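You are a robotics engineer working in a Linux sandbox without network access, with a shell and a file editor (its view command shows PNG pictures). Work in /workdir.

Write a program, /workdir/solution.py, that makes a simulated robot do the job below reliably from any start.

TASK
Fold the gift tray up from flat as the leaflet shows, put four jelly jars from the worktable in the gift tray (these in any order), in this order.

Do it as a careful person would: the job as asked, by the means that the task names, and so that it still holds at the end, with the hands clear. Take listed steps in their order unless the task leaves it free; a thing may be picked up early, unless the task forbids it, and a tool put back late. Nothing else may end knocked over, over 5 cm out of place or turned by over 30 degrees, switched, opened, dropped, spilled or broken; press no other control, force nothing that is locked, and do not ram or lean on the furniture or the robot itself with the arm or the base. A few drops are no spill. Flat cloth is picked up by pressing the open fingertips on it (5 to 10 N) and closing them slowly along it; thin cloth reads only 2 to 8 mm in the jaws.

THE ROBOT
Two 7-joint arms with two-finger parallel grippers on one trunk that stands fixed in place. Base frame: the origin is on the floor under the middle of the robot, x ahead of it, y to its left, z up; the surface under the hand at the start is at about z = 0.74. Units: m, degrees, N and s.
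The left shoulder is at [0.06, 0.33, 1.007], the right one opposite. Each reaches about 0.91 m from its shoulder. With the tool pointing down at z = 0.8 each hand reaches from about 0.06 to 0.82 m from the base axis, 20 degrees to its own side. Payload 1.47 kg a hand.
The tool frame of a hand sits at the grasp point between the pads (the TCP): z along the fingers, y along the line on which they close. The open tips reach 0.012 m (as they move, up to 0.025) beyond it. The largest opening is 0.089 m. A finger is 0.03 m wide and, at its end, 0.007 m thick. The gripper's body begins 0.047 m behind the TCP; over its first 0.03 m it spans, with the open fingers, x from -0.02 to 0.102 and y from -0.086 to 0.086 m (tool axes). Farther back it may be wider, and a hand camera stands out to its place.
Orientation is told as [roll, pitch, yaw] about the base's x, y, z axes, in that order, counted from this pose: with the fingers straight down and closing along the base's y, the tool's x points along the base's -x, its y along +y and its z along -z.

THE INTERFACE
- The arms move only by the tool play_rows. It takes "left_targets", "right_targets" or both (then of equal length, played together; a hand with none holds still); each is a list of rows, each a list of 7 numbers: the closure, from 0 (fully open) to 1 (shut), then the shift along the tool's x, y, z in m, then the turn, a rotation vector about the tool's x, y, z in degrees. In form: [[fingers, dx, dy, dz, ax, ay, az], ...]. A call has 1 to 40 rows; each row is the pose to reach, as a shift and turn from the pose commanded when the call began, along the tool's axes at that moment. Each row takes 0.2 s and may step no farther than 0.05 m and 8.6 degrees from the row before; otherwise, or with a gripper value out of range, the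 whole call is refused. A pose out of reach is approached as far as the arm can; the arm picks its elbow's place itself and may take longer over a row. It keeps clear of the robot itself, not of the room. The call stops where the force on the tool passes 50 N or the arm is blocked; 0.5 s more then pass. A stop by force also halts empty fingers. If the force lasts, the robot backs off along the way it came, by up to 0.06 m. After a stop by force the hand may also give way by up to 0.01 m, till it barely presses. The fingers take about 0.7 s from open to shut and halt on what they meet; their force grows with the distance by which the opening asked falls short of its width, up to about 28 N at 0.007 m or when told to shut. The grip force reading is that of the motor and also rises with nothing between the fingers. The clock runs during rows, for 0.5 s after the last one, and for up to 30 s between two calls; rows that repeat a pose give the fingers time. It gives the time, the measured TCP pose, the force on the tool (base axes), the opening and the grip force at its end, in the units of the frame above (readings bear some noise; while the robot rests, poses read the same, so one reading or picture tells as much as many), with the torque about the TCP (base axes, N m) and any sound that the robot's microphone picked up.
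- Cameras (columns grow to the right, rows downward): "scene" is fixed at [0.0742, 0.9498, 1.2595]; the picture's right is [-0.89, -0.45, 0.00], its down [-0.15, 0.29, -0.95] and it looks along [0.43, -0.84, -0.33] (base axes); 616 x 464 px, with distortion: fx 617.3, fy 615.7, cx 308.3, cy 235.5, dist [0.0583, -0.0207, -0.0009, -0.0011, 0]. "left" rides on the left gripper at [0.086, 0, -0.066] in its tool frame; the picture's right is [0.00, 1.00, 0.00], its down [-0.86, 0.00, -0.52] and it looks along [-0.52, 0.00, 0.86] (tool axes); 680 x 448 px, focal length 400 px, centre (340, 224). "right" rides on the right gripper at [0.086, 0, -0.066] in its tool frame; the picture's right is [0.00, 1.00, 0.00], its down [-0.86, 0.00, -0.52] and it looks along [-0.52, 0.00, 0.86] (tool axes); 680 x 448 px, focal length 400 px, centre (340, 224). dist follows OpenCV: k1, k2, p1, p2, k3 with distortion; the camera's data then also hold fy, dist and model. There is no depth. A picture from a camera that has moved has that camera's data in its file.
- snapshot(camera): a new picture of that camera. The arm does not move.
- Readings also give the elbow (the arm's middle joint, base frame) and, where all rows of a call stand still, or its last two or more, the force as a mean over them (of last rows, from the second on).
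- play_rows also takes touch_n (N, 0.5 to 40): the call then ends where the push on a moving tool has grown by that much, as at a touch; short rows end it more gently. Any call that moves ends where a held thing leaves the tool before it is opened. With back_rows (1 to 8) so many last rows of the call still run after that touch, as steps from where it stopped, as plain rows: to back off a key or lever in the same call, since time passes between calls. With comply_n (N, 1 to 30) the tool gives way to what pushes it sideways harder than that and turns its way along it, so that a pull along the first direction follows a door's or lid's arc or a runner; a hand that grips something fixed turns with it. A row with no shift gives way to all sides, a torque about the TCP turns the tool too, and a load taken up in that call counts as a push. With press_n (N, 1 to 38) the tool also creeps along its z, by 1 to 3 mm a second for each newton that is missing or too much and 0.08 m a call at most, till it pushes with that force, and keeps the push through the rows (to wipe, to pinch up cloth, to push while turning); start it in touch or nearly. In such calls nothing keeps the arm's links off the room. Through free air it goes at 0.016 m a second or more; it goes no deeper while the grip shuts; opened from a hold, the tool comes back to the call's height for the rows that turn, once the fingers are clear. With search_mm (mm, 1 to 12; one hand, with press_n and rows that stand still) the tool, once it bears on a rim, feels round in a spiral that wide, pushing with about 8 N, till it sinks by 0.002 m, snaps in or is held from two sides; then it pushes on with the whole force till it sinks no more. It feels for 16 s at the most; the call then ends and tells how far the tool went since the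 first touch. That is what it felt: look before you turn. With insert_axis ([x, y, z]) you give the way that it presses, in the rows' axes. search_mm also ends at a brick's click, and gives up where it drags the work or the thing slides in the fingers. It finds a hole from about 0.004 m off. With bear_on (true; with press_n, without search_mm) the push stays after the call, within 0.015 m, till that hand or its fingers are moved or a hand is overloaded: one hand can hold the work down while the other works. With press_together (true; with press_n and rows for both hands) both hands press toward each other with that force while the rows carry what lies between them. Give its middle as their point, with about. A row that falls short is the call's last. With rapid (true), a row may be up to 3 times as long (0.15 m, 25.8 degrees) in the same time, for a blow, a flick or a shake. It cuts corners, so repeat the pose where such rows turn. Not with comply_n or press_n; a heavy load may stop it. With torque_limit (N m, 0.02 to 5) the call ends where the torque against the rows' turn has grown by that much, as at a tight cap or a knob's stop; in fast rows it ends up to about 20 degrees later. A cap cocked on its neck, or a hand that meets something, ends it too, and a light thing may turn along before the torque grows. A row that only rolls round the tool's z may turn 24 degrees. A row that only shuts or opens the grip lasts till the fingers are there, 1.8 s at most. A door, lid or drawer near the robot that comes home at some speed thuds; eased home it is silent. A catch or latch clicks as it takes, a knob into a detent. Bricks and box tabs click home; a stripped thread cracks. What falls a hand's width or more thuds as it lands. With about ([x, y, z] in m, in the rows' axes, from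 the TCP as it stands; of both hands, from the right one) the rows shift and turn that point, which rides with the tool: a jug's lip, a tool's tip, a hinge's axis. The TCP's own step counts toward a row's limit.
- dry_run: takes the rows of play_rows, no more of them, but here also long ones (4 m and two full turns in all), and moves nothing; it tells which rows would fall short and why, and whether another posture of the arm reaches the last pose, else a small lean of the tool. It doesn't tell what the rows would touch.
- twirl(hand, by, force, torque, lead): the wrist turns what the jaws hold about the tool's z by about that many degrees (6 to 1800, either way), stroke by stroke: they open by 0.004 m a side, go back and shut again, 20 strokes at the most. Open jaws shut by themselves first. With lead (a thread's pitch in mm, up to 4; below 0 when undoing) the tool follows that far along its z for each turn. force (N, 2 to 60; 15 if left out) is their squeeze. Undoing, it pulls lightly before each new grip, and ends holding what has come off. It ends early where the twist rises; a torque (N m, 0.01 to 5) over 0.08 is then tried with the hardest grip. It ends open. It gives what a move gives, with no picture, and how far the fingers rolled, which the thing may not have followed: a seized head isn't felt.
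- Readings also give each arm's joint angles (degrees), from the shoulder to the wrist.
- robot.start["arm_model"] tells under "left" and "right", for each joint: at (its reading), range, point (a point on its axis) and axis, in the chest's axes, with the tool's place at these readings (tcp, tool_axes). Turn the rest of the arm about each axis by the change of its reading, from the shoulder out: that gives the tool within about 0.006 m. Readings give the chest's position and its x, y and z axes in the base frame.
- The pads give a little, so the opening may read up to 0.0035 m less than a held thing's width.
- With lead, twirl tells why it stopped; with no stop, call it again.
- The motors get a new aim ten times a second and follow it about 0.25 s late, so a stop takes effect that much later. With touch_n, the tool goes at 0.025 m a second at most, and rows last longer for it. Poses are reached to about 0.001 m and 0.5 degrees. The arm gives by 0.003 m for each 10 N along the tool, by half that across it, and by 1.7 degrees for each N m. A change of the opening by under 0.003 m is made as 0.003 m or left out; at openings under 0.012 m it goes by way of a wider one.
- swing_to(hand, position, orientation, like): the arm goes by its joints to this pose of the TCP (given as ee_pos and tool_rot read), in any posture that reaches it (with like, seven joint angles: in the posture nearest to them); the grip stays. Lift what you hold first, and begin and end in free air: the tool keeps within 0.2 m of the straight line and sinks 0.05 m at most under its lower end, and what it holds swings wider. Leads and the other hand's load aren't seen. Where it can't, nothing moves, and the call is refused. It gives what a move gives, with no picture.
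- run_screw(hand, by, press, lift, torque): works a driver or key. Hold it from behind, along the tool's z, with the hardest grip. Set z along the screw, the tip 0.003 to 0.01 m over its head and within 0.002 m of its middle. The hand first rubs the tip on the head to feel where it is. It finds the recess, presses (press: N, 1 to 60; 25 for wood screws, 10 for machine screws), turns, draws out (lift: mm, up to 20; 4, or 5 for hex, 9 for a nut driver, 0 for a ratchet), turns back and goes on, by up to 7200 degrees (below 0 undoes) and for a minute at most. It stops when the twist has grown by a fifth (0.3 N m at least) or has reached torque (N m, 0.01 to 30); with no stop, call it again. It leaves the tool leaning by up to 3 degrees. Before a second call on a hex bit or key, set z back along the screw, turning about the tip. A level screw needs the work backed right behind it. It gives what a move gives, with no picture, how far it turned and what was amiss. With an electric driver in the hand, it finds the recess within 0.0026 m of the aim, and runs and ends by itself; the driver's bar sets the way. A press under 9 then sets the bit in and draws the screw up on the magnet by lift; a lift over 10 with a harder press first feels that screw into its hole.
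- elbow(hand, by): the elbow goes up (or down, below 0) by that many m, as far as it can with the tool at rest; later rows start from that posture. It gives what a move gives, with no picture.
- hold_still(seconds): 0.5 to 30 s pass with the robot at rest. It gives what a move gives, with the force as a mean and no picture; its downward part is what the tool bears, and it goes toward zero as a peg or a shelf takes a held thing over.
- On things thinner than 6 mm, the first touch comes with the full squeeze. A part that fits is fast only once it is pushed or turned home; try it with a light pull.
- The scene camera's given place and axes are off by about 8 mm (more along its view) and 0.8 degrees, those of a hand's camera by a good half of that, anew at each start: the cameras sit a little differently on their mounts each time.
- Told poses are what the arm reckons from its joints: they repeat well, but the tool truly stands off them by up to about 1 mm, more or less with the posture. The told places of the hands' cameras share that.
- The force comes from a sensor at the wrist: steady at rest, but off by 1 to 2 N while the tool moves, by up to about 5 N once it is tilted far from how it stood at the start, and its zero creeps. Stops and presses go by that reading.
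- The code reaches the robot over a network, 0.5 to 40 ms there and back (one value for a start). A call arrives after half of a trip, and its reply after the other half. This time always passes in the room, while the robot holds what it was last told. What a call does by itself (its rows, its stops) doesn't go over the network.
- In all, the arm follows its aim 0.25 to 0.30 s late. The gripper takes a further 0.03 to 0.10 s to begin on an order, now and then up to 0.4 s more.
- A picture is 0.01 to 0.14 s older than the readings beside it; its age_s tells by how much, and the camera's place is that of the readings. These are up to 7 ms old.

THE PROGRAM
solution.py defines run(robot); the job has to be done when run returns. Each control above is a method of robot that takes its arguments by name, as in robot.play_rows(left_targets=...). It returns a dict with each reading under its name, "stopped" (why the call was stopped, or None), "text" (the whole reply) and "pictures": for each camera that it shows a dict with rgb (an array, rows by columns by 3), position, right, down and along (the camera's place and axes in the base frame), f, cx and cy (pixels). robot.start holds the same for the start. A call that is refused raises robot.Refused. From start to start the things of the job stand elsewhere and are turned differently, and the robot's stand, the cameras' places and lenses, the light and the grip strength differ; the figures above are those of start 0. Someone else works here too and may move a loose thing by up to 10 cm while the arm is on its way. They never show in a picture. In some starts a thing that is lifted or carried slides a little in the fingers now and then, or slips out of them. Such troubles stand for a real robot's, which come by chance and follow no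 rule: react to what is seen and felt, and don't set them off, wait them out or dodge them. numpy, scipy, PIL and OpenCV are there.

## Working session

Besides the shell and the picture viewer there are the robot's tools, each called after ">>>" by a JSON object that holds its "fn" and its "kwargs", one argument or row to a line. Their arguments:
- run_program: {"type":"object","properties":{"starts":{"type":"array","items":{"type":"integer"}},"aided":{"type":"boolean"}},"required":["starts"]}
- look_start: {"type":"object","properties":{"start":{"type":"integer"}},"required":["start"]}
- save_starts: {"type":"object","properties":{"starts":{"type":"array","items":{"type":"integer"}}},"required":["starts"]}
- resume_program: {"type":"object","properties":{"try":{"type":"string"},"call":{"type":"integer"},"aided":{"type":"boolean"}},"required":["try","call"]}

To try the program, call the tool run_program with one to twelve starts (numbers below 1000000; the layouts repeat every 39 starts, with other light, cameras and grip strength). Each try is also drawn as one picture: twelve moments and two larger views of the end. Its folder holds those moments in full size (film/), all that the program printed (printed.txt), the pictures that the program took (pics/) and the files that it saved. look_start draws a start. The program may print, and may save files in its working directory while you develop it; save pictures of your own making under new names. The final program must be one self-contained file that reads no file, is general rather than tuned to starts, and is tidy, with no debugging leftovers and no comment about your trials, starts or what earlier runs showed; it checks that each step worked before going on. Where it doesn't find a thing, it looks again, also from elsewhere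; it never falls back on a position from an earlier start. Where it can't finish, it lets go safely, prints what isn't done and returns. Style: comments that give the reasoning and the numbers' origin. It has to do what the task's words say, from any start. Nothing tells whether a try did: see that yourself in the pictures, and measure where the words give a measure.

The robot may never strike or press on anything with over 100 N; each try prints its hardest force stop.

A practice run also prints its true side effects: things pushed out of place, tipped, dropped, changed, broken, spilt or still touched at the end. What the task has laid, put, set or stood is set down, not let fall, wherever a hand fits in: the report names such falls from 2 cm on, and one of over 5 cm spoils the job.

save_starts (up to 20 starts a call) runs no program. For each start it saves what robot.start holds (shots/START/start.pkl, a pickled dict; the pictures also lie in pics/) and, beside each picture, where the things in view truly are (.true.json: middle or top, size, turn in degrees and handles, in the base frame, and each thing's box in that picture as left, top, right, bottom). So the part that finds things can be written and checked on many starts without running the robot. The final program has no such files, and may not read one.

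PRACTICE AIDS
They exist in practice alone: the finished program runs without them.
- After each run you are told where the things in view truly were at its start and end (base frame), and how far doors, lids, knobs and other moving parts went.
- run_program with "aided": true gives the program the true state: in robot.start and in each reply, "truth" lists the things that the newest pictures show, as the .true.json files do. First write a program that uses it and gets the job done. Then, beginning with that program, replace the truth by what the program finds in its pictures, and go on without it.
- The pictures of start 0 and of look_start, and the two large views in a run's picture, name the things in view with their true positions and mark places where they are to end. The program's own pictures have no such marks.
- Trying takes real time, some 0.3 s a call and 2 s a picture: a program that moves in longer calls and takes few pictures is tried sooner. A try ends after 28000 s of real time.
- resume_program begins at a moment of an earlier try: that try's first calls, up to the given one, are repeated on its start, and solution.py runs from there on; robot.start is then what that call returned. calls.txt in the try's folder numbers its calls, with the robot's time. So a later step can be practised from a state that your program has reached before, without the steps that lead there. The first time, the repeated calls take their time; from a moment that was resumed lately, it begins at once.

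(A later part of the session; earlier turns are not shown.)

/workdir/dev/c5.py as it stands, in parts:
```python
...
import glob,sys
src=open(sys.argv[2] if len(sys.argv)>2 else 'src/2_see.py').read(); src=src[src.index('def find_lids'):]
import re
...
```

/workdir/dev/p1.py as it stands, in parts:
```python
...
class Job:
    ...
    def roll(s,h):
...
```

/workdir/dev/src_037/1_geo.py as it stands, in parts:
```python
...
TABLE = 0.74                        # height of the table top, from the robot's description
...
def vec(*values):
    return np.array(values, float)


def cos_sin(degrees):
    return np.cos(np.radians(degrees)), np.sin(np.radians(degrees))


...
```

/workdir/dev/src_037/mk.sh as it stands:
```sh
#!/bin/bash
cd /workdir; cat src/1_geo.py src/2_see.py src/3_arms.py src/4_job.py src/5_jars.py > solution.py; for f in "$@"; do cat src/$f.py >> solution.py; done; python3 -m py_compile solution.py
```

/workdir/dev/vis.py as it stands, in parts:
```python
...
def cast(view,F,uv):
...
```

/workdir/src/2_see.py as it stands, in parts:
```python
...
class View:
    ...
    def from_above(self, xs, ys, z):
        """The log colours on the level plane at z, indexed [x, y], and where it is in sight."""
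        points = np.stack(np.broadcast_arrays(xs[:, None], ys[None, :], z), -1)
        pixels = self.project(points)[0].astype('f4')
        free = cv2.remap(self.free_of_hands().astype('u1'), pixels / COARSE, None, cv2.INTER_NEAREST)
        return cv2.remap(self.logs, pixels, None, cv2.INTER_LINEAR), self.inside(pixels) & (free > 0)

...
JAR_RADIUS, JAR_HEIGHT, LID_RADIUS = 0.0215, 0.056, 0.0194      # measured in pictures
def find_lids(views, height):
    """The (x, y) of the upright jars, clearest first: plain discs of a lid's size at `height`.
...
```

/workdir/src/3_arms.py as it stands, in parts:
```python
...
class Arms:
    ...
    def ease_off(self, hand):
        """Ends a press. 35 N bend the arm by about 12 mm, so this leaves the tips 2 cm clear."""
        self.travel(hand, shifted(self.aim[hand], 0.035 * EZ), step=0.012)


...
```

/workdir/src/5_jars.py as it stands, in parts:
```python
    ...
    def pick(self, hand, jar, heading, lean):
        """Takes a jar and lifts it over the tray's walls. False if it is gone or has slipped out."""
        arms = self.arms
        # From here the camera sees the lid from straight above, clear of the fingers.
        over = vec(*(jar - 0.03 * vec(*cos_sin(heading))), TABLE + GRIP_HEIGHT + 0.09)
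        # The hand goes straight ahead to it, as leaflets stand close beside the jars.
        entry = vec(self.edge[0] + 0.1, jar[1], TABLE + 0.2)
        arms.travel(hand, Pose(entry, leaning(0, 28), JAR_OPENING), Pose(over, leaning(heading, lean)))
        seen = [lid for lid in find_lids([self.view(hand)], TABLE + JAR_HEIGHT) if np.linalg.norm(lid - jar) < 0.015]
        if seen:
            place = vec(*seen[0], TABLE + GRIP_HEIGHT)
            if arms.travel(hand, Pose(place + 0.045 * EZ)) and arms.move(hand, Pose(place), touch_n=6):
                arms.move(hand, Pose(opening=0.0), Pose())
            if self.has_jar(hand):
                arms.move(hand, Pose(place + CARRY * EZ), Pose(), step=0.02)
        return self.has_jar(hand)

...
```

```bash
cd /workdir && python3 - <<'EOF'
s=open('src/2_see.py').read()
a=s.index('def find_lids')
new='''def find_lids(views, height, least=0.6):
    """The (x, y) of the upright jars, clearest first: plain discs of a lid's size at `height`.

    Laid on that level, the pictures agree on a lid but not on things above or below it.
    A lid scores 0.7 to 1, or 0.4 in an overexposed picture; the leaflets' print up to 0.5.
    """
    cell = 0.001
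    xs, ys = np.arange(0.25, 1.05, cell), np.arange(-0.45, 0.5, cell)
    disc = cv2.getStructuringElement(cv2.MORPH_ELLIPSE, (27, 27)).astype('f4')
    disc /= disc.sum()

    def ring(layers, radius, angle):
        dx, dy = np.round(vec(*cos_sin(angle)) * radius / cell).astype(int)
        return [np.roll(layer, (-dx, -dy), (0, 1)) for layer in layers]

    total = in_sight = 0
    for view in views:
        logs, seen = view.from_above(xs, ys, height)
        red, green, blue = logs.transpose(2, 0, 1)
        hue = green - red
        # A lid mirrors the room, so it may be lighter or darker than the wood; but its rim is a
        # step all round, and along part of it the much redder jelly shows. On overexposed wood
        # the step is left in blue alone.
        rim = jelly = 0
        for angle in range(0, 360, 15):
            *inner, seen_inside = ring((green, blue, hue, seen), LID_RADIUS - 0.003, angle)
            *outer, seen_outside = ring((green, blue, hue, seen), LID_RADIUS + 0.002, angle)
            green_step, blue_step, hue_step = np.subtract(inner, outer)
            both = (seen_inside & seen_outside).astype('f4')
            step = np.abs(hue_step) / 0.06 + np.maximum(np.abs(green_step), np.abs(blue_step)) / 0.25
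            rim += both * np.clip(step - 0.4, 0, 1)
            jelly += both * np.clip(hue_step / 0.1 - 2, 0, 1)
            in_sight += both
        # Its face is smooth, unlike print, and its hue lies between gold (-0.3) and white (0),
        # give or take a colour cast. The red card's is -0.6 or less.
        smooth = cv2.filter2D(np.abs(green - cv2.GaussianBlur(green, (0, 0), 2)), -1, disc) < 0.02
        gold = np.abs(cv2.filter2D(hue, -1, disc) + 0.14) < 0.3
        total += rim * (smooth & gold) * np.minimum(0.6 + 0.1 * jelly, 1)
    # Of several pictures, two have to show it, each with 20 of the rim's 24 points.
    score = cv2.blur(total / np.maximum(in_sight, 20 * min(len(views), 2)), (3, 3))

    lids = []
    while score.max() > least:
        i, j = np.unravel_index(score.argmax(), score.shape)
        near = np.hypot(xs[:, None] - xs[i], ys[None, :] - ys[j])
        weight = np.clip(score - 0.9 * score[i, j], 0, None) * (near < 0.005)
        lids.append(vec(xs @ weight.sum(1), ys @ weight.sum(0)) / weight.sum())
        score[near < 0.03] = 0
    return lids
'''
open('src/2_see.py','w').write(s[:a]+new)
s=open('src/5_jars.py').read()
old="""        seen = [lid for lid in find_lids([self.view(hand)], TABLE + JAR_HEIGHT) if np.linalg.norm(lid - jar) < 0.015]
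"""
new="""        # A faint lid will do here, since its place is known.
        lids = find_lids([self.view(hand)], TABLE + JAR_HEIGHT, least=0.35)
        seen = [lid for lid in lids if np.linalg.norm(lid - jar) < 0.015]
"""
assert old in s
open('src/5_jars.py','w').write(s.replace(old,new))
s=open('src/3_arms.py').read()
s=s.replace("Ends a press. 35 N bend the arm by about 12 mm, so this leaves the tips 2 cm clear.","Ends a press. The firmest bends the arm by about 12 mm, so this leaves the tips 2 cm clear.")
open('src/3_arms.py','w').write(s)
EOF
python3 dev/c5.py 1 && src/mk.sh dbg
```

```text
037_start1   | su 0.93 f0.48 e1.8 | pi 1.00 f0.00 e1.0 | co 1.00 f0.00 e1.7
037_start17  | su 0.94 f0.43 e2.5 | pi 0.90 f0.00 e2.0 | co 1.00 f0.00 e1.6
037_start19  | su 0.90 f0.47 e2.0 | pi 1.00 f0.00 e0.8 | co 1.00 f0.00 e1.3
037_start2   | su 0.96 f0.43 e1.5 | pi 1.00 f0.00 e1.4 | co 1.00 f0.00 e1.8
037_start26  | su 0.84 f0.44 e3.2 | pi 1.00 f0.00 e1.6 | co 1.00 f0.00 e2.5
037_start31  | su 0.97 f0.41 e2.2 | pi 0.79 f0.00 e1.7 | co 1.00 f0.00 e2.2
037_start33  | su 0.96 f0.38 e3.2 | pi 0.91 f0.00 e1.6 | co 1.00 f0.00 e1.8
037_start36  | su 0.95 f0.40 e1.7 | pi 1.00 f0.00 e0.6 | co 1.00 f0.00 e2.4
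037_start4   | su 0.77 f0.44 e2.4 | pi 0.68 f0.00 e1.9 | co 1.00 f0.00 e1.2
037_start5   | su 0.79 f0.49 e5.1 | pi 1.00 f0.00 e2.1 | co 1.00 f0.00 e2.5
037_start6   | su 0.90 f0.47 e1.9 | pi 1.00 f0.00 e0.6 | co 1.00 f0.00 e0.7
037_start9   | su 0.97 f0.45 e2.8 | pi 1.00 f0.00 e1.3 | co 1.00 f0.00 e2.4
```

>>> {"fn": "run_program", "kwargs": {
  "starts": [39,42,46,47,49,50,51,52,53,54,55,57],
  "aided": true
}}

```text
start 39: the program ran to its end; ended at 943 s after 382 calls; force stops 0; side effects: none; picture: runs/039_start39/film.png
truly, at the start (base frame, m): gift tray middle [0.564, -0.047, 0.741], turned -91.0 degrees; jelly jar middle [0.733, 0.012, 0.768], turned -73.0 degrees; gift tray inside top [0.568, -0.047, 0.743], turned -91.0 degrees; jelly jar middle [0.806, -0.077, 0.768], turned -88.0 degrees; jelly jar middle [0.769, -0.182, 0.768], turned -62.0 degrees; jelly jar middle [0.72, -0.071, 0.768], turned -85.0 degrees; gift tray right front ear middle [0.47, -0.18, 0.741], turned to 0.0 degrees (shut 90.0, open 0.0); gift tray right outer wall middle [0.562, -0.182, 0.741], turned to 0.0 degrees (shut 90.0, open 0.0); gift tray right wall top middle [0.562, -0.212, 0.741], turned to 0.0 degrees (shut 90.0, open 0.0); gift tray right inner wall middle [0.561, -0.241, 0.741], turned to 0.0 degrees (shut 90.0, open 0.0); gift tray front wall middle [0.471, -0.046, 0.741], turned to 0.0 degrees (shut 90.0, open 0.0); gift tray left front ear middle [0.474, 0.089, 0.741], turned to 0.0 degrees (shut 90.0, open 0.0); gift tray right back ear middle [0.654, -0.183, 0.741], turned to 0.0 degrees (shut 90.0, open 0.0); gift tray left outer wall middle [0.566, 0.088, 0.741], turned to 0.0 degrees (shut 90.0, open 0.0); gift tray left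 wall top middle [0.567, 0.118, 0.741], turned to 0.0 degrees (shut 90.0, open 0.0); gift tray left inner wall middle [0.567, 0.147, 0.741], turned to 0.0 degrees (shut 90.0, open 0.0)
truly, at the end (base frame, m): gift tray middle [0.523, 0.01, 0.741], turned -90.0 degrees; jelly jar middle [0.555, 0.053, 0.771], turned -80.0 degrees; gift tray inside top [0.527, 0.01, 0.743], turned -90.0 degrees; jelly jar middle [0.555, -0.032, 0.771], turned -68.0 degrees; jelly jar middle [0.504, 0.053, 0.771], turned -37.0 degrees; jelly jar middle [0.505, -0.033, 0.771], turned -63.0 degrees; gift tray left wall top middle [0.523, 0.115, 0.794], turned to 93.1 degrees (shut 90.0, open 0.0); gift tray right wall top middle [0.523, -0.095, 0.794], turned to 94.0 degrees (shut 90.0, open 0.0); gift tray left front ear middle [0.486, 0.115, 0.767], turned to 89.6 degrees (shut 90.0, open 0.0); gift tray left outer wall middle [0.523, 0.119, 0.768], turned to 89.5 degrees (shut 90.0, open 0.0); gift tray right outer wall middle [0.523, -0.099, 0.768], turned to 89.5 degrees (shut 90.0, open 0.0); gift tray left inner wall middle [0.523, 0.111, 0.768], turned to 86.1 degrees (shut 90.0, open 0.0); gift tray right inner wall middle [0.523, -0.091, 0.768], turned to 85.2 degrees (shut 90.0, open 0.0); gift tray left back ear middle [0.56, 0.115, 0.767], turned to 89.6 degrees (shut 90.0, open 0.0); gift tray front wall middle [0.456, 0.01, 0.768], turned to 89.4 degrees (shut 90.0, open 0.0); gift tray back wall middle [0.59, 0.01, 0.768], turned to 89.4 degrees (shut 90.0, open 0.0)
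truly, parts that move: gift tray right front ear turns from 90 (shut) to 0 (open) degrees: 0 at the start, -61.1 to 148.3 on the way, 89.6 at the end; gift tray right outer wall turns from 90 (shut) to 0 (open) degrees: 0 at the start, 0 to 90.5 on the way, 89.5 at the end; gift tray right wall top turns from 90 (shut) to 0 (open) degrees: 0 at the start, 0 to 98.6 on the way, 94 at the end; gift tray right inner wall turns from 90 (shut) to 0 (open) degrees: 0 at the start, 0 to 100.5 on the way, 85.2 at the end; gift tray front wall turns from 90 (shut) to 0 (open) degrees: 0 at the start, 0 to 155.4 on the way, 89.4 at the end; gift tray left front ear turns from 90 (shut) to 0 (open) degrees: 0 at the start, -61.1 to 150.3 on the way, 89.6 at the end; gift tray right back ear turns from 90 (shut) to 0 (open) degrees: 0 at the start, -73.2 to 145.4 on the way, 89.6 at the end; gift tray left outer wall turns from 90 (shut) to 0 (open) degrees: 0 at the start, 0 to 90.5 on the way, 89.5 at the end
END 382 calls; odd: ['260 roll_end r [] ']

start 42: the program ran to its end; ended at 915 s after 365 calls; force stops 0; side effects: none; picture: runs/039_start42/film.png
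truly, at the start (base frame, m): gift tray middle [0.585, 0.096, 0.741], turned -94.0 degrees; jelly jar middle [0.738, -0.049, 0.768], turned -84.0 degrees; gift tray inside top [0.589, 0.096, 0.743], turned -94.0 degrees; jelly jar middle [0.781, -0.139, 0.768], turned -127.0 degrees; jelly jar middle [0.752, 0.039, 0.768], turned -87.0 degrees; jelly jar middle [0.731, 0.108, 0.768], turned -90.0 degrees; gift tray left front ear middle [0.504, 0.237, 0.741], turned to 0.0 degrees (shut 90.0, open 0.0); gift tray front wall middle [0.492, 0.103, 0.741], turned to 0.0 degrees (shut 90.0, open 0.0); gift tray left outer wall middle [0.596, 0.231, 0.741], turned to 0.0 degrees (shut 90.0, open 0.0); gift tray right front ear middle [0.483, -0.031, 0.741], turned to 0.0 degrees (shut 90.0, open 0.0); gift tray right inner wall middle [0.57, -0.097, 0.741], turned to 0.0 degrees (shut 90.0, open 0.0); gift tray left wall top middle [0.598, 0.261, 0.741], turned to 0.0 degrees (shut 90.0, open 0.0); gift tray right wall top middle [0.573, -0.068, 0.741], turned to 0.0 degrees (shut 90.0, open 0.0); gift tray left inner wall middle [0.6, 0.29, 0.741], turned to 0.0 degrees (shut 90.0, open 0.0); gift tray right outer wall middle [0.575, -0.038, 0.741], turned to 0.0 degrees (shut 90.0, open 0.0); gift tray left back ear middle [0.687, 0.223, 0.741], turned to 0.0 degrees (shut 90.0, open 0.0)
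truly, at the end (base frame, m): gift tray middle [0.473, 0.011, 0.741], turned -90.0 degrees; jelly jar middle [0.505, 0.054, 0.771], turned -55.0 degrees; gift tray inside top [0.477, 0.011, 0.743], turned -90.0 degrees; jelly jar middle [0.505, -0.031, 0.771], turned -80.0 degrees; jelly jar middle [0.453, 0.053, 0.771], turned -83.0 degrees; jelly jar middle [0.456, -0.03, 0.771], turned -101.0 degrees; gift tray left wall top middle [0.473, 0.116, 0.794], turned to 93.1 degrees (shut 90.0, open 0.0); gift tray right wall top middle [0.473, -0.094, 0.794], turned to 93.0 degrees (shut 90.0, open 0.0); gift tray left outer wall middle [0.473, 0.119, 0.768], turned to 89.5 degrees (shut 90.0, open 0.0); gift tray right outer wall middle [0.473, -0.098, 0.768], turned to 89.5 degrees (shut 90.0, open 0.0); gift tray left inner wall middle [0.473, 0.112, 0.768], turned to 86.1 degrees (shut 90.0, open 0.0); gift tray right inner wall middle [0.473, -0.091, 0.768], turned to 86.2 degrees (shut 90.0, open 0.0); gift tray left back ear middle [0.51, 0.116, 0.767], turned to 89.6 degrees (shut 90.0, open 0.0); gift tray right back ear middle [0.51, -0.094, 0.767], turned to 89.6 degrees (shut 90.0, open 0.0); chew tower leaflet middle [0.681, -0.47, 0.873], turned 90.0 degrees; gift tray front wall middle [0.406, 0.011, 0.768], turned to 89.5 degrees (shut 90.0, open 0.0)
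truly, parts that move: gift tray left front ear turns from 90 (shut) to 0 (open) degrees: 0 at the start, -69 to 149.8 on the way, 89.6 at the end; gift tray front wall turns from 90 (shut) to 0 (open) degrees: 0 at the start, 0 to 157.8 on the way, 89.5 at the end; gift tray left outer wall turns from 90 (shut) to 0 (open) degrees: 0 at the start, 0 to 90.5 on the way, 89.5 at the end; gift tray right front ear turns from 90 (shut) to 0 (open) degrees: 0 at the start, -69 to 149.5 on the way, 89.6 at the end; gift tray right inner wall turns from 90 (shut) to 0 (open) degrees: 0 at the start, 0 to 109.7 on the way, 86.2 at the end; gift tray left wall top turns from 90 (shut) to 0 (open) degrees: 0 at the start, 0 to 98.6 on the way, 93.1 at the end; gift tray right wall top turns from 90 (shut) to 0 (open) degrees: 0 at the start, 0 to 99.2 on the way, 93 at the end; gift tray left inner wall turns from 90 (shut) to 0 (open) degrees: 0 at the start, 0 to 108.9 on the way, 86.1 at the end
END 365 calls; odd: []

start 46: the program ran to its end; ended at 955 s after 378 calls; force stops 0; side effects: none; picture: runs/039_start46/film.png
truly, at the start (base frame, m): gift tray middle [0.587, 0.071, 0.741], turned -92.0 degrees; jelly jar middle [0.783, 0.049, 0.768], turned -90.0 degrees; gift tray inside top [0.591, 0.071, 0.743], turned -92.0 degrees; jelly jar middle [0.784, -0.066, 0.768], turned -98.0 degrees; jelly jar middle [0.798, 0.22, 0.768], turned -86.0 degrees; jelly jar middle [0.795, 0.142, 0.768], turned -95.0 degrees; gift tray left front ear middle [0.501, 0.21, 0.741], turned to 0.0 degrees (shut 90.0, open 0.0); gift tray right front ear middle [0.489, -0.059, 0.741], turned to 0.0 degrees (shut 90.0, open 0.0); gift tray front wall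 middle [0.494, 0.075, 0.741], turned to 0.0 degrees (shut 90.0, open 0.0); gift tray left outer wall middle [0.592, 0.206, 0.741], turned to 0.0 degrees (shut 90.0, open 0.0); gift tray left wall top middle [0.593, 0.236, 0.741], turned to 0.0 degrees (shut 90.0, open 0.0); gift tray left inner wall middle [0.595, 0.265, 0.741], turned to 0.0 degrees (shut 90.0, open 0.0); gift tray right inner wall middle [0.579, -0.123, 0.741], turned to 0.0 degrees (shut 90.0, open 0.0); gift tray right wall top middle [0.58, -0.093, 0.741], turned to 0.0 degrees (shut 90.0, open 0.0); gift tray right outer wall middle [0.581, -0.063, 0.741], turned to 0.0 degrees (shut 90.0, open 0.0); gift tray left back ear middle [0.684, 0.202, 0.741], turned to 0.0 degrees (shut 90.0, open 0.0)
truly, at the end (base frame, m): gift tray middle [0.524, 0.01, 0.741], turned -90.0 degrees; jelly jar middle [0.556, 0.053, 0.771], turned -72.0 degrees; gift tray inside top [0.528, 0.01, 0.743], turned -90.0 degrees; jelly jar middle [0.558, -0.033, 0.771], turned -92.0 degrees; jelly jar middle [0.505, 0.052, 0.771], turned -81.0 degrees; jelly jar middle [0.503, -0.032, 0.771], turned -79.0 degrees; gift tray left wall top middle [0.524, 0.116, 0.794], turned to 93.3 degrees (shut 90.0, open 0.0); gift tray right wall top middle [0.525, -0.095, 0.794], turned to 92.9 degrees (shut 90.0, open 0.0); gift tray left front ear middle [0.487, 0.115, 0.767], turned to 89.6 degrees (shut 90.0, open 0.0); gift tray left outer wall middle [0.524, 0.119, 0.768], turned to 89.5 degrees (shut 90.0, open 0.0); gift tray right outer wall middle [0.525, -0.098, 0.768], turned to 89.5 degrees (shut 90.0, open 0.0); gift tray left inner wall middle [0.524, 0.112, 0.768], turned to 85.9 degrees (shut 90.0, open 0.0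); gift tray right inner wall middle [0.525, -0.091, 0.768], turned to 86.3 degrees (shut 90.0, open 0.0); chew tower leaflet middle [0.731, -0.42, 0.873], turned 90.0 degrees; gift tray front wall middle [0.458, 0.01, 0.768], turned to 89.4 degrees (shut 90.0, open 0.0); gift tray back wall middle [0.591, 0.011, 0.768], turned to 89.8 degrees (shut 90.0, open 0.0)
truly, parts that move: gift tray left front ear turns from 90 (shut) to 0 (open) degrees: 0 at the start, -68 to 150.2 on the way, 89.6 at the end; gift tray right front ear turns from 90 (shut) to 0 (open) degrees: 0 at the start, -68 to 146.7 on the way, 89.6 at the end; gift tray front wall turns from 90 (shut) to 0 (open) degrees: 0 at the start, 0 to 157.5 on the way, 89.4 at the end; gift tray left outer wall turns from 90 (shut) to 0 (open) degrees: 0 at the start, 0 to 90.5 on the way, 89.5 at the end; gift tray left wall top turns from 90 (shut) to 0 (open) degrees: 0 at the start, 0 to 99.4 on the way, 93.3 at the end; gift tray left inner wall turns from 90 (shut) to 0 (open) degrees: 0 at the start, 0 to 108.3 on the way, 85.9 at the end; gift tray right inner wall turns from 90 (shut) to 0 (open) degrees: 0 at the start, 0 to 108.4 on the way, 86.3 at the end; gift tray right wall top turns from 90 (shut) to 0 (open) degrees: 0 at the start, 0 to 99.3 on the way, 92.9 at the end
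END 378 calls; odd: []

start 47: the program ran to its end; ended at 954 s after 385 calls; force stops 0; side effects: none; picture: runs/039_start47/film.png
truly, at the start (base frame, m): gift tray middle [0.603, -0.084, 0.741], turned -96.0 degrees; jelly jar middle [0.784, 0.019, 0.768], turned -112.0 degrees; gift tray inside top [0.607, -0.085, 0.743], turned -96.0 degrees; jelly jar middle [0.807, 0.089, 0.768], turned -77.0 degrees; jelly jar middle [0.834, -0.05, 0.768], turned -90.0 degrees; jelly jar middle [0.788, -0.136, 0.768], turned -86.0 degrees; gift tray right front ear middle [0.498, -0.208, 0.741], turned to 0.0 degrees (shut 90.0, open 0.0); gift tray front wall middle [0.511, -0.074, 0.741], turned to 0.0 degrees (shut 90.0, open 0.0); gift tray left front ear middle [0.526, 0.059, 0.741], turned to 0.0 degrees (shut 90.0, open 0.0); gift tray right outer wall middle [0.589, -0.218, 0.741], turned to 0.0 degrees (shut 90.0, open 0.0); gift tray right wall top middle [0.586, -0.248, 0.741], turned to 0.0 degrees (shut 90.0, open 0.0); gift tray right inner wall middle [0.583, -0.277, 0.741], turned to 0.0 degrees (shut 90.0, open 0.0); gift tray left wall top middle [0.621, 0.08, 0.741], turned to 0.0 degrees (shut 90.0, open 0.0); gift tray left inner wall middle [0.624, 0.109, 0.741], turned to 0.0 degrees (shut 90.0, open 0.0); gift tray left outer wall middle [0.618, 0.05, 0.741], turned to 0.0 degrees (shut 90.0, open 0.0); gift tray right back ear middle [0.681, -0.228, 0.741], turned to 0.0 degrees (shut 90.0, open 0.0)
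truly, at the end (base frame, m): gift tray middle [0.523, 0.01, 0.741], turned -90.0 degrees; jelly jar middle [0.556, 0.053, 0.771], turned -97.0 degrees; gift tray inside top [0.527, 0.01, 0.743], turned -90.0 degrees; jelly jar middle [0.555, -0.032, 0.771], turned -62.0 degrees; jelly jar middle [0.502, 0.053, 0.771], turned -72.0 degrees; jelly jar middle [0.504, -0.032, 0.771], turned -75.0 degrees; gift tray left wall top middle [0.523, 0.115, 0.794], turned to 93.1 degrees (shut 90.0, open 0.0); gift tray right wall top middle [0.523, -0.095, 0.794], turned to 92.8 degrees (shut 90.0, open 0.0); gift tray left outer wall middle [0.523, 0.119, 0.768], turned to 89.5 degrees (shut 90.0, open 0.0); gift tray right outer wall middle [0.523, -0.098, 0.768], turned to 89.5 degrees (shut 90.0, open 0.0); gift tray left inner wall middle [0.523, 0.112, 0.768], turned to 86.2 degrees (shut 90.0, open 0.0); gift tray right inner wall middle [0.523, -0.091, 0.768], turned to 86.4 degrees (shut 90.0, open 0.0); gift tray left back ear middle [0.56, 0.115, 0.767], turned to 89.6 degrees (shut 90.0, open 0.0); gift tray right back ear middle [0.56, -0.095, 0.767], turned to 89.6 degrees (shut 90.0, open 0.0); gift tray front wall middle [0.456, 0.01, 0.768], turned to 89.4 degrees (shut 90.0, open 0.0); gift tray back wall middle [0.589, 0.01, 0.768], turned to 89.4 degrees (shut 90.0, open 0.0)
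truly, parts that move: gift tray right front ear turns from 90 (shut) to 0 (open) degrees: 0 at the start, -66.5 to 148.1 on the way, 89.6 at the end; gift tray front wall turns from 90 (shut) to 0 (open) degrees: 0 at the start, 0 to 157.1 on the way, 89.4 at the end; gift tray left front ear turns from 90 (shut) to 0 (open) degrees: 0 at the start, -66.5 to 150 on the way, 89.6 at the end; gift tray right outer wall turns from 90 (shut) to 0 (open) degrees: 0 at the start, 0 to 90.5 on the way, 89.5 at the end; gift tray right wall top turns from 90 (shut) to 0 (open) degrees: 0 at the start, 0 to 99.1 on the way, 92.8 at the end; gift tray right inner wall turns from 90 (shut) to 0 (open) degrees: 0 at the start, 0 to 109.2 on the way, 86.4 at the end; gift tray left wall top turns from 90 (shut) to 0 (open) degrees: 0 at the start, 0 to 98.5 on the way, 93.1 at the end; gift tray left inner wall turns from 90 (shut) to 0 (open) degrees: 0 at the start, 0 to 109.7 on the way, 86.2 at the end
END 385 calls; odd: []

start 49: the program ran to its end; ended at 968 s after 399 calls; force stops 0; side effects: none; picture: runs/039_start49/film.png
truly, at the start (base frame, m): gift tray middle [0.584, 0.062, 0.741], turned -77.0 degrees; jelly jar middle [0.822, 0.229, 0.768], turned -97.0 degrees; gift tray inside top [0.588, 0.063, 0.743], turned -77.0 degrees; jelly jar middle [0.785, 0.136, 0.768], turned -69.0 degrees; jelly jar middle [0.774, -0.049, 0.768], turned -114.0 degrees; jelly jar middle [0.842, 0.064, 0.768], turned -77.0 degrees; gift tray left inner wall middle [0.539, 0.251, 0.741], turned to 0.0 degrees (shut 90.0, open 0.0); gift tray left wall top middle [0.545, 0.222, 0.741], turned to 0.0 degrees (shut 90.0, open 0.0); gift tray left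 back ear middle [0.642, 0.214, 0.741], turned to 0.0 degrees (shut 90.0, open 0.0); gift tray left outer wall middle [0.552, 0.193, 0.741], turned to 0.0 degrees (shut 90.0, open 0.0); gift tray right front ear middle [0.526, -0.09, 0.741], turned to 0.0 degrees (shut 90.0, open 0.0); gift tray left front ear middle [0.463, 0.171, 0.741], turned to 0.0 degrees (shut 90.0, open 0.0); gift tray front wall middle [0.493, 0.04, 0.741], turned to 0.0 degrees (shut 90.0, open 0.0); gift tray right outer wall middle [0.615, -0.069, 0.741], turned to 0.0 degrees (shut 90.0, open 0.0); gift tray right wall top middle [0.622, -0.098, 0.741], turned to 0.0 degrees (shut 90.0, open 0.0); gift tray right inner wall middle [0.629, -0.127, 0.741], turned to 0.0 degrees (shut 90.0, open 0.0)
truly, at the end (base frame, m): gift tray middle [0.523, 0.01, 0.741], turned -89.0 degrees; jelly jar middle [0.555, 0.051, 0.771], turned -104.0 degrees; gift tray inside top [0.527, 0.01, 0.743], turned -89.0 degrees; jelly jar middle [0.556, -0.033, 0.771], turned -63.0 degrees; jelly jar middle [0.502, 0.053, 0.771], turned -92.0 degrees; jelly jar middle [0.504, -0.033, 0.771], turned -72.0 degrees; gift tray left wall top middle [0.522, 0.115, 0.794], turned to 92.9 degrees (shut 90.0, open 0.0); gift tray right wall top middle [0.524, -0.095, 0.794], turned to 93.9 degrees (shut 90.0, open 0.0); gift tray left outer wall middle [0.522, 0.119, 0.768], turned to 89.5 degrees (shut 90.0, open 0.0); gift tray right outer wall middle [0.524, -0.098, 0.768], turned to 89.5 degrees (shut 90.0, open 0.0); gift tray left inner wall middle [0.522, 0.112, 0.768], turned to 86.3 degrees (shut 90.0, open 0.0); gift tray right inner wall middle [0.524, -0.091, 0.768], turned to 85.3 degrees (shut 90.0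, open 0.0); gift tray left back ear middle [0.559, 0.116, 0.767], turned to 89.6 degrees (shut 90.0, open 0.0); gift tray right back ear middle [0.561, -0.095, 0.767], turned to 89.6 degrees (shut 90.0, open 0.0); chew tower leaflet middle [0.731, -0.37, 0.873], turned 90.0 degrees; gift tray front wall middle [0.456, 0.01, 0.768], turned to 89.4 degrees (shut 90.0, open 0.0)
truly, parts that move: gift tray left inner wall turns from 90 (shut) to 0 (open) degrees: 0 at the start, 0 to 107.7 on the way, 86.3 at the end; gift tray left wall top turns from 90 (shut) to 0 (open) degrees: 0 at the start, 0 to 99.2 on the way, 92.9 at the end; gift tray left back ear turns from 90 (shut) to 0 (open) degrees: 0 at the start, -75.3 to 148.4 on the way, 89.6 at the end; gift tray left outer wall turns from 90 (shut) to 0 (open) degrees: 0 at the start, 0 to 90.5 on the way, 89.5 at the end; gift tray right front ear turns from 90 (shut) to 0 (open) degrees: 0 at the start, -59.4 to 148.2 on the way, 89.6 at the end; gift tray left front ear turns from 90 (shut) to 0 (open) degrees: 0 at the start, -59.4 to 152.1 on the way, 89.6 at the end; gift tray front wall turns from 90 (shut) to 0 (open) degrees: 0 at the start, 0 to 154.8 on the way, 89.4 at the end; gift tray right outer wall turns from 90 (shut) to 0 (open) degrees: 0 at the start, 0 to 90.6 on the way, 89.5 at the end
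END 399 calls; odd: []

start 50: the program ran to its end; ended at 964 s after 387 calls; force stops 0; side effects: none; picture: runs/039_start50/film.png
truly, at the start (base frame, m): gift tray middle [0.558, -0.032, 0.741], turned -87.0 degrees; jelly jar middle [0.818, 0.026, 0.768], turned -103.0 degrees; gift tray inside top [0.562, -0.031, 0.743], turned -87.0 degrees; jelly jar middle [0.811, 0.107, 0.768], turned -92.0 degrees; jelly jar middle [0.776, 0.201, 0.768], turned -110.0 degrees; jelly jar middle [0.776, -0.073, 0.768], turned -93.0 degrees; gift tray left front ear middle [0.459, 0.097, 0.741], turned to 0.0 degrees (shut 90.0, open 0.0); gift tray left inner wall middle [0.547, 0.162, 0.741], turned to 0.0 degrees (shut 90.0, open 0.0); gift tray right front ear middle [0.475, -0.171, 0.741], turned to 0.0 degrees (shut 90.0, open 0.0); gift tray left wall top middle [0.548, 0.133, 0.741], turned to 0.0 degrees (shut 90.0, open 0.0); gift tray left outer wall middle [0.55, 0.103, 0.741], turned to 0.0 degrees (shut 90.0, open 0.0); gift tray right wall top middle [0.568, -0.196, 0.741], turned to 0.0 degrees (shut 90.0, open 0.0); gift tray right outer wall middle [0.567, -0.166, 0.741], turned to 0.0 degrees (shut 90.0, open 0.0); gift tray right inner wall middle [0.57, -0.225, 0.741], turned to 0.0 degrees (shut 90.0, open 0.0); gift tray front wall middle [0.465, -0.037, 0.741], turned to 0.0 degrees (shut 90.0, open 0.0); gift tray left back ear middle [0.642, 0.108, 0.741], turned to 0.0 degrees (shut 90.0, open 0.0)
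truly, at the end (base frame, m): gift tray middle [0.524, 0.009, 0.741], turned -91.0 degrees; jelly jar middle [0.557, 0.051, 0.771], turned -106.0 degrees; gift tray inside top [0.528, 0.009, 0.743], turned -91.0 degrees; jelly jar middle [0.555, -0.035, 0.771], turned -89.0 degrees; jelly jar middle [0.505, 0.052, 0.771], turned -88.0 degrees; jelly jar middle [0.504, -0.034, 0.771], turned -99.0 degrees; gift tray right wall top middle [0.523, -0.096, 0.794], turned to 93.3 degrees (shut 90.0, open 0.0); gift tray left wall top middle [0.526, 0.114, 0.794], turned to 93.9 degrees (shut 90.0, open 0.0); gift tray right outer wall middle [0.523, -0.099, 0.768], turned to 89.5 degrees (shut 90.0, open 0.0); gift tray left outer wall middle [0.526, 0.118, 0.768], turned to 89.5 degrees (shut 90.0, open 0.0); gift tray right inner wall middle [0.523, -0.092, 0.768], turned to 85.9 degrees (shut 90.0, open 0.0); gift tray left inner wall middle [0.526, 0.111, 0.768], turned to 85.3 degrees (shut 90.0, open 0.0); chew tower leaflet middle [0.731, -0.42, 0.873], turned 90.0 degrees; gift tray front wall middle [0.458, 0.01, 0.768], turned to 89.4 degrees (shut 90.0, open 0.0); gift tray back wall middle [0.591, 0.008, 0.768], turned to 90.1 degrees (shut 90.0, open 0.0)
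truly, parts that move: gift tray left front ear turns from 90 (shut) to 0 (open) degrees: 0 at the start, -62.3 to 151.8 on the way, 89.6 at the end; gift tray left inner wall turns from 90 (shut) to 0 (open) degrees: 0 at the start, 0 to 99.4 on the way, 85.3 at the end; gift tray right front ear turns from 90 (shut) to 0 (open) degrees: 0 at the start, -62.3 to 149.4 on the way, 89.6 at the end; gift tray left wall top turns from 90 (shut) to 0 (open) degrees: 0 at the start, 0 to 98.8 on the way, 93.9 at the end; gift tray left outer wall turns from 90 (shut) to 0 (open) degrees: 0 at the start, 0 to 90.5 on the way, 89.5 at the end; gift tray right wall top turns from 90 (shut) to 0 (open) degrees: 0 at the start, 0 to 98.6 on the way, 93.3 at the end; gift tray right outer wall turns from 90 (shut) to 0 (open) degrees: 0 at the start, 0 to 90.5 on the way, 89.5 at the end; gift tray right inner wall turns from 90 (shut) to 0 (open) degrees: 0 at the start, 0 to 108.3 on the way, 85.9 at the end
END 387 calls; odd: []

start 51: the program ran to its end; ended at 961 s after 384 calls; force stops 0; side effects: none; picture: runs/039_start51/film.png
truly, at the start (base frame, m): gift tray middle [0.576, -0.061, 0.741], turned -56.0 degrees; jelly jar middle [0.781, -0.068, 0.768], turned -99.0 degrees; gift tray inside top [0.579, -0.059, 0.743], turned -56.0 degrees; jelly jar middle [0.772, -0.214, 0.768], turned -96.0 degrees; jelly jar middle [0.772, 0.085, 0.768], turned -82.0 degrees; jelly jar middle [0.787, 0.016, 0.768], turned -111.0 degrees; gift tray right front ear middle [0.575, -0.224, 0.741], turned to 0.0 degrees (shut 90.0, open 0.0); gift tray left inner wall middle [0.467, 0.1, 0.741], turned to 0.0 degrees (shut 90.0, open 0.0); gift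 tray left wall top middle [0.484, 0.075, 0.741], turned to 0.0 degrees (shut 90.0, open 0.0); gift tray front wall middle [0.499, -0.113, 0.741], turned to 0.0 degrees (shut 90.0, open 0.0); gift tray left outer wall middle [0.5, 0.051, 0.741], turned to 0.0 degrees (shut 90.0, open 0.0); gift tray left back ear middle [0.577, 0.102, 0.741], turned to 0.0 degrees (shut 90.0, open 0.0); gift tray left front ear middle [0.425, -0.001, 0.741], turned to 0.0 degrees (shut 90.0, open 0.0); gift tray right outer wall middle [0.652, -0.173, 0.741], turned to 0.0 degrees (shut 90.0, open 0.0); gift tray right wall top middle [0.668, -0.198, 0.741], turned to 0.0 degrees (shut 90.0, open 0.0); gift tray right inner wall middle [0.685, -0.222, 0.741], turned to 0.0 degrees (shut 90.0, open 0.0)
truly, at the end (base frame, m): gift tray middle [0.525, 0.008, 0.741], turned -91.0 degrees; jelly jar middle [0.556, 0.051, 0.771], turned -71.0 degrees; gift tray inside top [0.529, 0.008, 0.743], turned -91.0 degrees; jelly jar middle [0.555, -0.034, 0.771], turned -43.0 degrees; jelly jar middle [0.506, 0.052, 0.771], turned -95.0 degrees; jelly jar middle [0.504, -0.034, 0.771], turned -107.0 degrees; gift tray right wall top middle [0.524, -0.097, 0.794], turned to 93.5 degrees (shut 90.0, open 0.0); gift tray left wall top middle [0.526, 0.113, 0.794], turned to 92.9 degrees (shut 90.0, open 0.0); gift tray right front ear middle [0.486, -0.096, 0.767], turned to 89.6 degrees (shut 90.0, open 0.0); gift tray right outer wall middle [0.523, -0.1, 0.768], turned to 89.5 degrees (shut 90.0, open 0.0); gift tray left outer wall middle [0.526, 0.117, 0.768], turned to 89.5 degrees (shut 90.0, open 0.0); gift tray right inner wall middle [0.524, -0.093, 0.768], turned to 85.7 degrees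 (shut 90.0, open 0.0); gift tray left inner wall middle [0.526, 0.11, 0.768], turned to 86.3 degrees (shut 90.0, open 0.0); gift tray right back ear middle [0.561, -0.097, 0.767], turned to 89.6 degrees (shut 90.0, open 0.0); gift tray front wall middle [0.458, 0.009, 0.768], turned to 89.4 degrees (shut 90.0, open 0.0); gift tray back wall middle [0.591, 0.007, 0.768], turned to 89.8 degrees (shut 90.0, open 0.0)
truly, parts that move: gift tray right front ear turns from 90 (shut) to 0 (open) degrees: 0 at the start, -65.4 to 147.9 on the way, 89.6 at the end; gift tray left inner wall turns from 90 (shut) to 0 (open) degrees: 0 at the start, 0 to 108.8 on the way, 86.3 at the end; gift tray left wall top turns from 90 (shut) to 0 (open) degrees: 0 at the start, 0 to 98.7 on the way, 92.9 at the end; gift tray front wall turns from 90 (shut) to 0 (open) degrees: 0 at the start, 0 to 156.7 on the way, 89.4 at the end; gift tray left outer wall turns from 90 (shut) to 0 (open) degrees: 0 at the start, 0 to 90.5 on the way, 89.5 at the end; gift tray left back ear turns from 90 (shut) to 0 (open) degrees: 0 at the start, -74.2 to 148.7 on the way, 89.6 at the end; gift tray left front ear turns from 90 (shut) to 0 (open) degrees: 0 at the start, -65.4 to 150.8 on the way, 89.6 at the end; gift tray right outer wall turns from 90 (shut) to 0 (open) degrees: 0 at the start, 0 to 90.5 on the way, 89.5 at the end
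END 384 calls; odd: []

start 52: the program ran to its end; ended at 952 s after 382 calls; force stops 0; side effects: none; picture: runs/039_start52/film.png
truly, at the start (base frame, m): gift tray middle [0.533, 0.033, 0.741], turned -71.0 degrees; jelly jar middle [0.722, -0.167, 0.768], turned -103.0 degrees; gift tray inside top [0.537, 0.034, 0.743], turned -71.0 degrees; jelly jar middle [0.742, 0.11, 0.768], turned -98.0 degrees; jelly jar middle [0.777, 0.035, 0.768], turned -113.0 degrees; jelly jar middle [0.735, -0.039, 0.768], turned -89.0 degrees; gift tray right front ear middle [0.49, -0.124, 0.741], turned to 0.0 degrees (shut 90.0, open 0.0); gift tray right outer wall middle [0.577, -0.095, 0.741], turned to 0.0 degrees (shut 90.0, open 0.0); gift tray right wall top middle [0.587, -0.123, 0.741], turned to 0.0 degrees (shut 90.0, open 0.0); gift tray front wall middle [0.445, 0.003, 0.741], turned to 0.0 degrees (shut 90.0, open 0.0); gift tray right inner wall middle [0.596, -0.151, 0.741], turned to 0.0 degrees (shut 90.0, open 0.0); gift tray left front ear middle [0.403, 0.13, 0.741], turned to 0.0 degrees (shut 90.0, open 0.0); gift tray left wall top middle [0.48, 0.189, 0.741], turned to 0.0 degrees (shut 90.0, open 0.0); gift tray left inner wall middle [0.471, 0.217, 0.741], turned to 0.0 degrees (shut 90.0, open 0.0); gift tray left outer wall middle [0.49, 0.161, 0.741], turned to 0.0 degrees (shut 90.0, open 0.0); gift tray right back ear middle [0.664, -0.065, 0.741], turned to 0.0 degrees (shut 90.0, open 0.0)
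truly, at the end (base frame, m): gift tray middle [0.477, 0.013, 0.741], turned -90.0 degrees; jelly jar middle [0.51, 0.056, 0.771], turned -78.0 degrees; gift tray inside top [0.481, 0.013, 0.743], turned -90.0 degrees; jelly jar middle [0.509, -0.031, 0.771], turned -85.0 degrees; jelly jar middle [0.458, 0.055, 0.771], turned -94.0 degrees; jelly jar middle [0.458, -0.031, 0.771], turned -108.0 degrees; gift tray left wall top middle [0.477, 0.118, 0.794], turned to 93.9 degrees (shut 90.0, open 0.0); gift tray right wall top middle [0.476, -0.092, 0.794], turned to 92.8 degrees (shut 90.0, open 0.0); gift tray left outer wall middle [0.477, 0.121, 0.768], turned to 89.5 degrees (shut 90.0, open 0.0); gift tray right outer wall middle [0.476, -0.096, 0.768], turned to 89.5 degrees (shut 90.0, open 0.0); gift tray left inner wall middle [0.477, 0.114, 0.768], turned to 85.3 degrees (shut 90.0, open 0.0); gift tray right inner wall middle [0.476, -0.089, 0.768], turned to 86.4 degrees (shut 90.0, open 0.0); gift tray left back ear middle [0.514, 0.118, 0.767], turned to 89.6 degrees (shut 90.0, open 0.0); gift tray right back ear middle [0.513, -0.093, 0.767], turned to 89.6 degrees (shut 90.0, open 0.0); chew tower leaflet middle [0.681, -0.47, 0.873], turned 90.0 degrees; gift tray front wall middle [0.41, 0.013, 0.768], turned to 89.5 degrees (shut 90.0, open 0.0)
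truly, parts that move: gift tray right front ear turns from 90 (shut) to 0 (open) degrees: 0 at the start, -68 to 148.2 on the way, 89.6 at the end; gift tray right outer wall turns from 90 (shut) to 0 (open) degrees: 0 at the start, 0 to 90.5 on the way, 89.5 at the end; gift tray right wall top turns from 90 (shut) to 0 (open) degrees: 0 at the start, 0 to 98.6 on the way, 92.8 at the end; gift tray front wall turns from 90 (shut) to 0 (open) degrees: 0 at the start, 0 to 157.4 on the way, 89.5 at the end; gift tray right inner wall turns from 90 (shut) to 0 (open) degrees: 0 at the start, 0 to 109.1 on the way, 86.4 at the end; gift tray left front ear turns from 90 (shut) to 0 (open) degrees: 0 at the start, -68 to 150.7 on the way, 89.6 at the end; gift tray left wall top turns from 90 (shut) to 0 (open) degrees: 0 at the start, 0 to 98.7 on the way, 93.9 at the end; gift tray left inner wall turns from 90 (shut) to 0 (open) degrees: 0 at the start, 0 to 101.8 on the way, 85.3 at the end
END 382 calls; odd: ['231 roll_end l [] ', '232 roll_end l [] ', '303 slide l [] in ']

start 53: the program ran to its end; ended at 916 s after 367 calls; force stops 0; side effects: none; picture: runs/039_start53/film.png
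truly, at the start (base frame, m): gift tray middle [0.536, 0.088, 0.741], turned -109.0 degrees; jelly jar middle [0.735, 0.038, 0.768], turned -115.0 degrees; gift tray inside top [0.54, 0.087, 0.743], turned -109.0 degrees; jelly jar middle [0.718, 0.148, 0.768], turned -78.0 degrees; jelly jar middle [0.735, -0.049, 0.768], turned -82.0 degrees; jelly jar middle [0.725, -0.166, 0.768], turned -78.0 degrees; gift tray front wall middle [0.449, 0.119, 0.741], turned to 0.0 degrees (shut 90.0, open 0.0); gift tray right inner wall middle [0.472, -0.095, 0.741], turned to 0.0 degrees (shut 90.0, open 0.0); gift tray left front ear middle [0.494, 0.245, 0.741], turned to 0.0 degrees (shut 90.0, open 0.0); gift tray right wall top middle [0.482, -0.067, 0.741], turned to 0.0 degrees (shut 90.0, open 0.0); gift tray right outer wall middle [0.492, -0.039, 0.741], turned to 0.0 degrees (shut 90.0, open 0.0); gift tray left outer wall middle [0.581, 0.216, 0.741], turned to 0.0 degrees (shut 90.0, open 0.0); gift tray right front ear middle [0.405, -0.008, 0.741], turned to 0.0 degrees (shut 90.0, open 0.0); gift tray left wall top middle [0.591, 0.244, 0.741], turned to 0.0 degrees (shut 90.0, open 0.0); gift tray right back ear middle [0.579, -0.069, 0.741], turned to 0.0 degrees (shut 90.0, open 0.0); gift tray left inner wall middle [0.601, 0.271, 0.741], turned to 0.0 degrees (shut 90.0, open 0.0)
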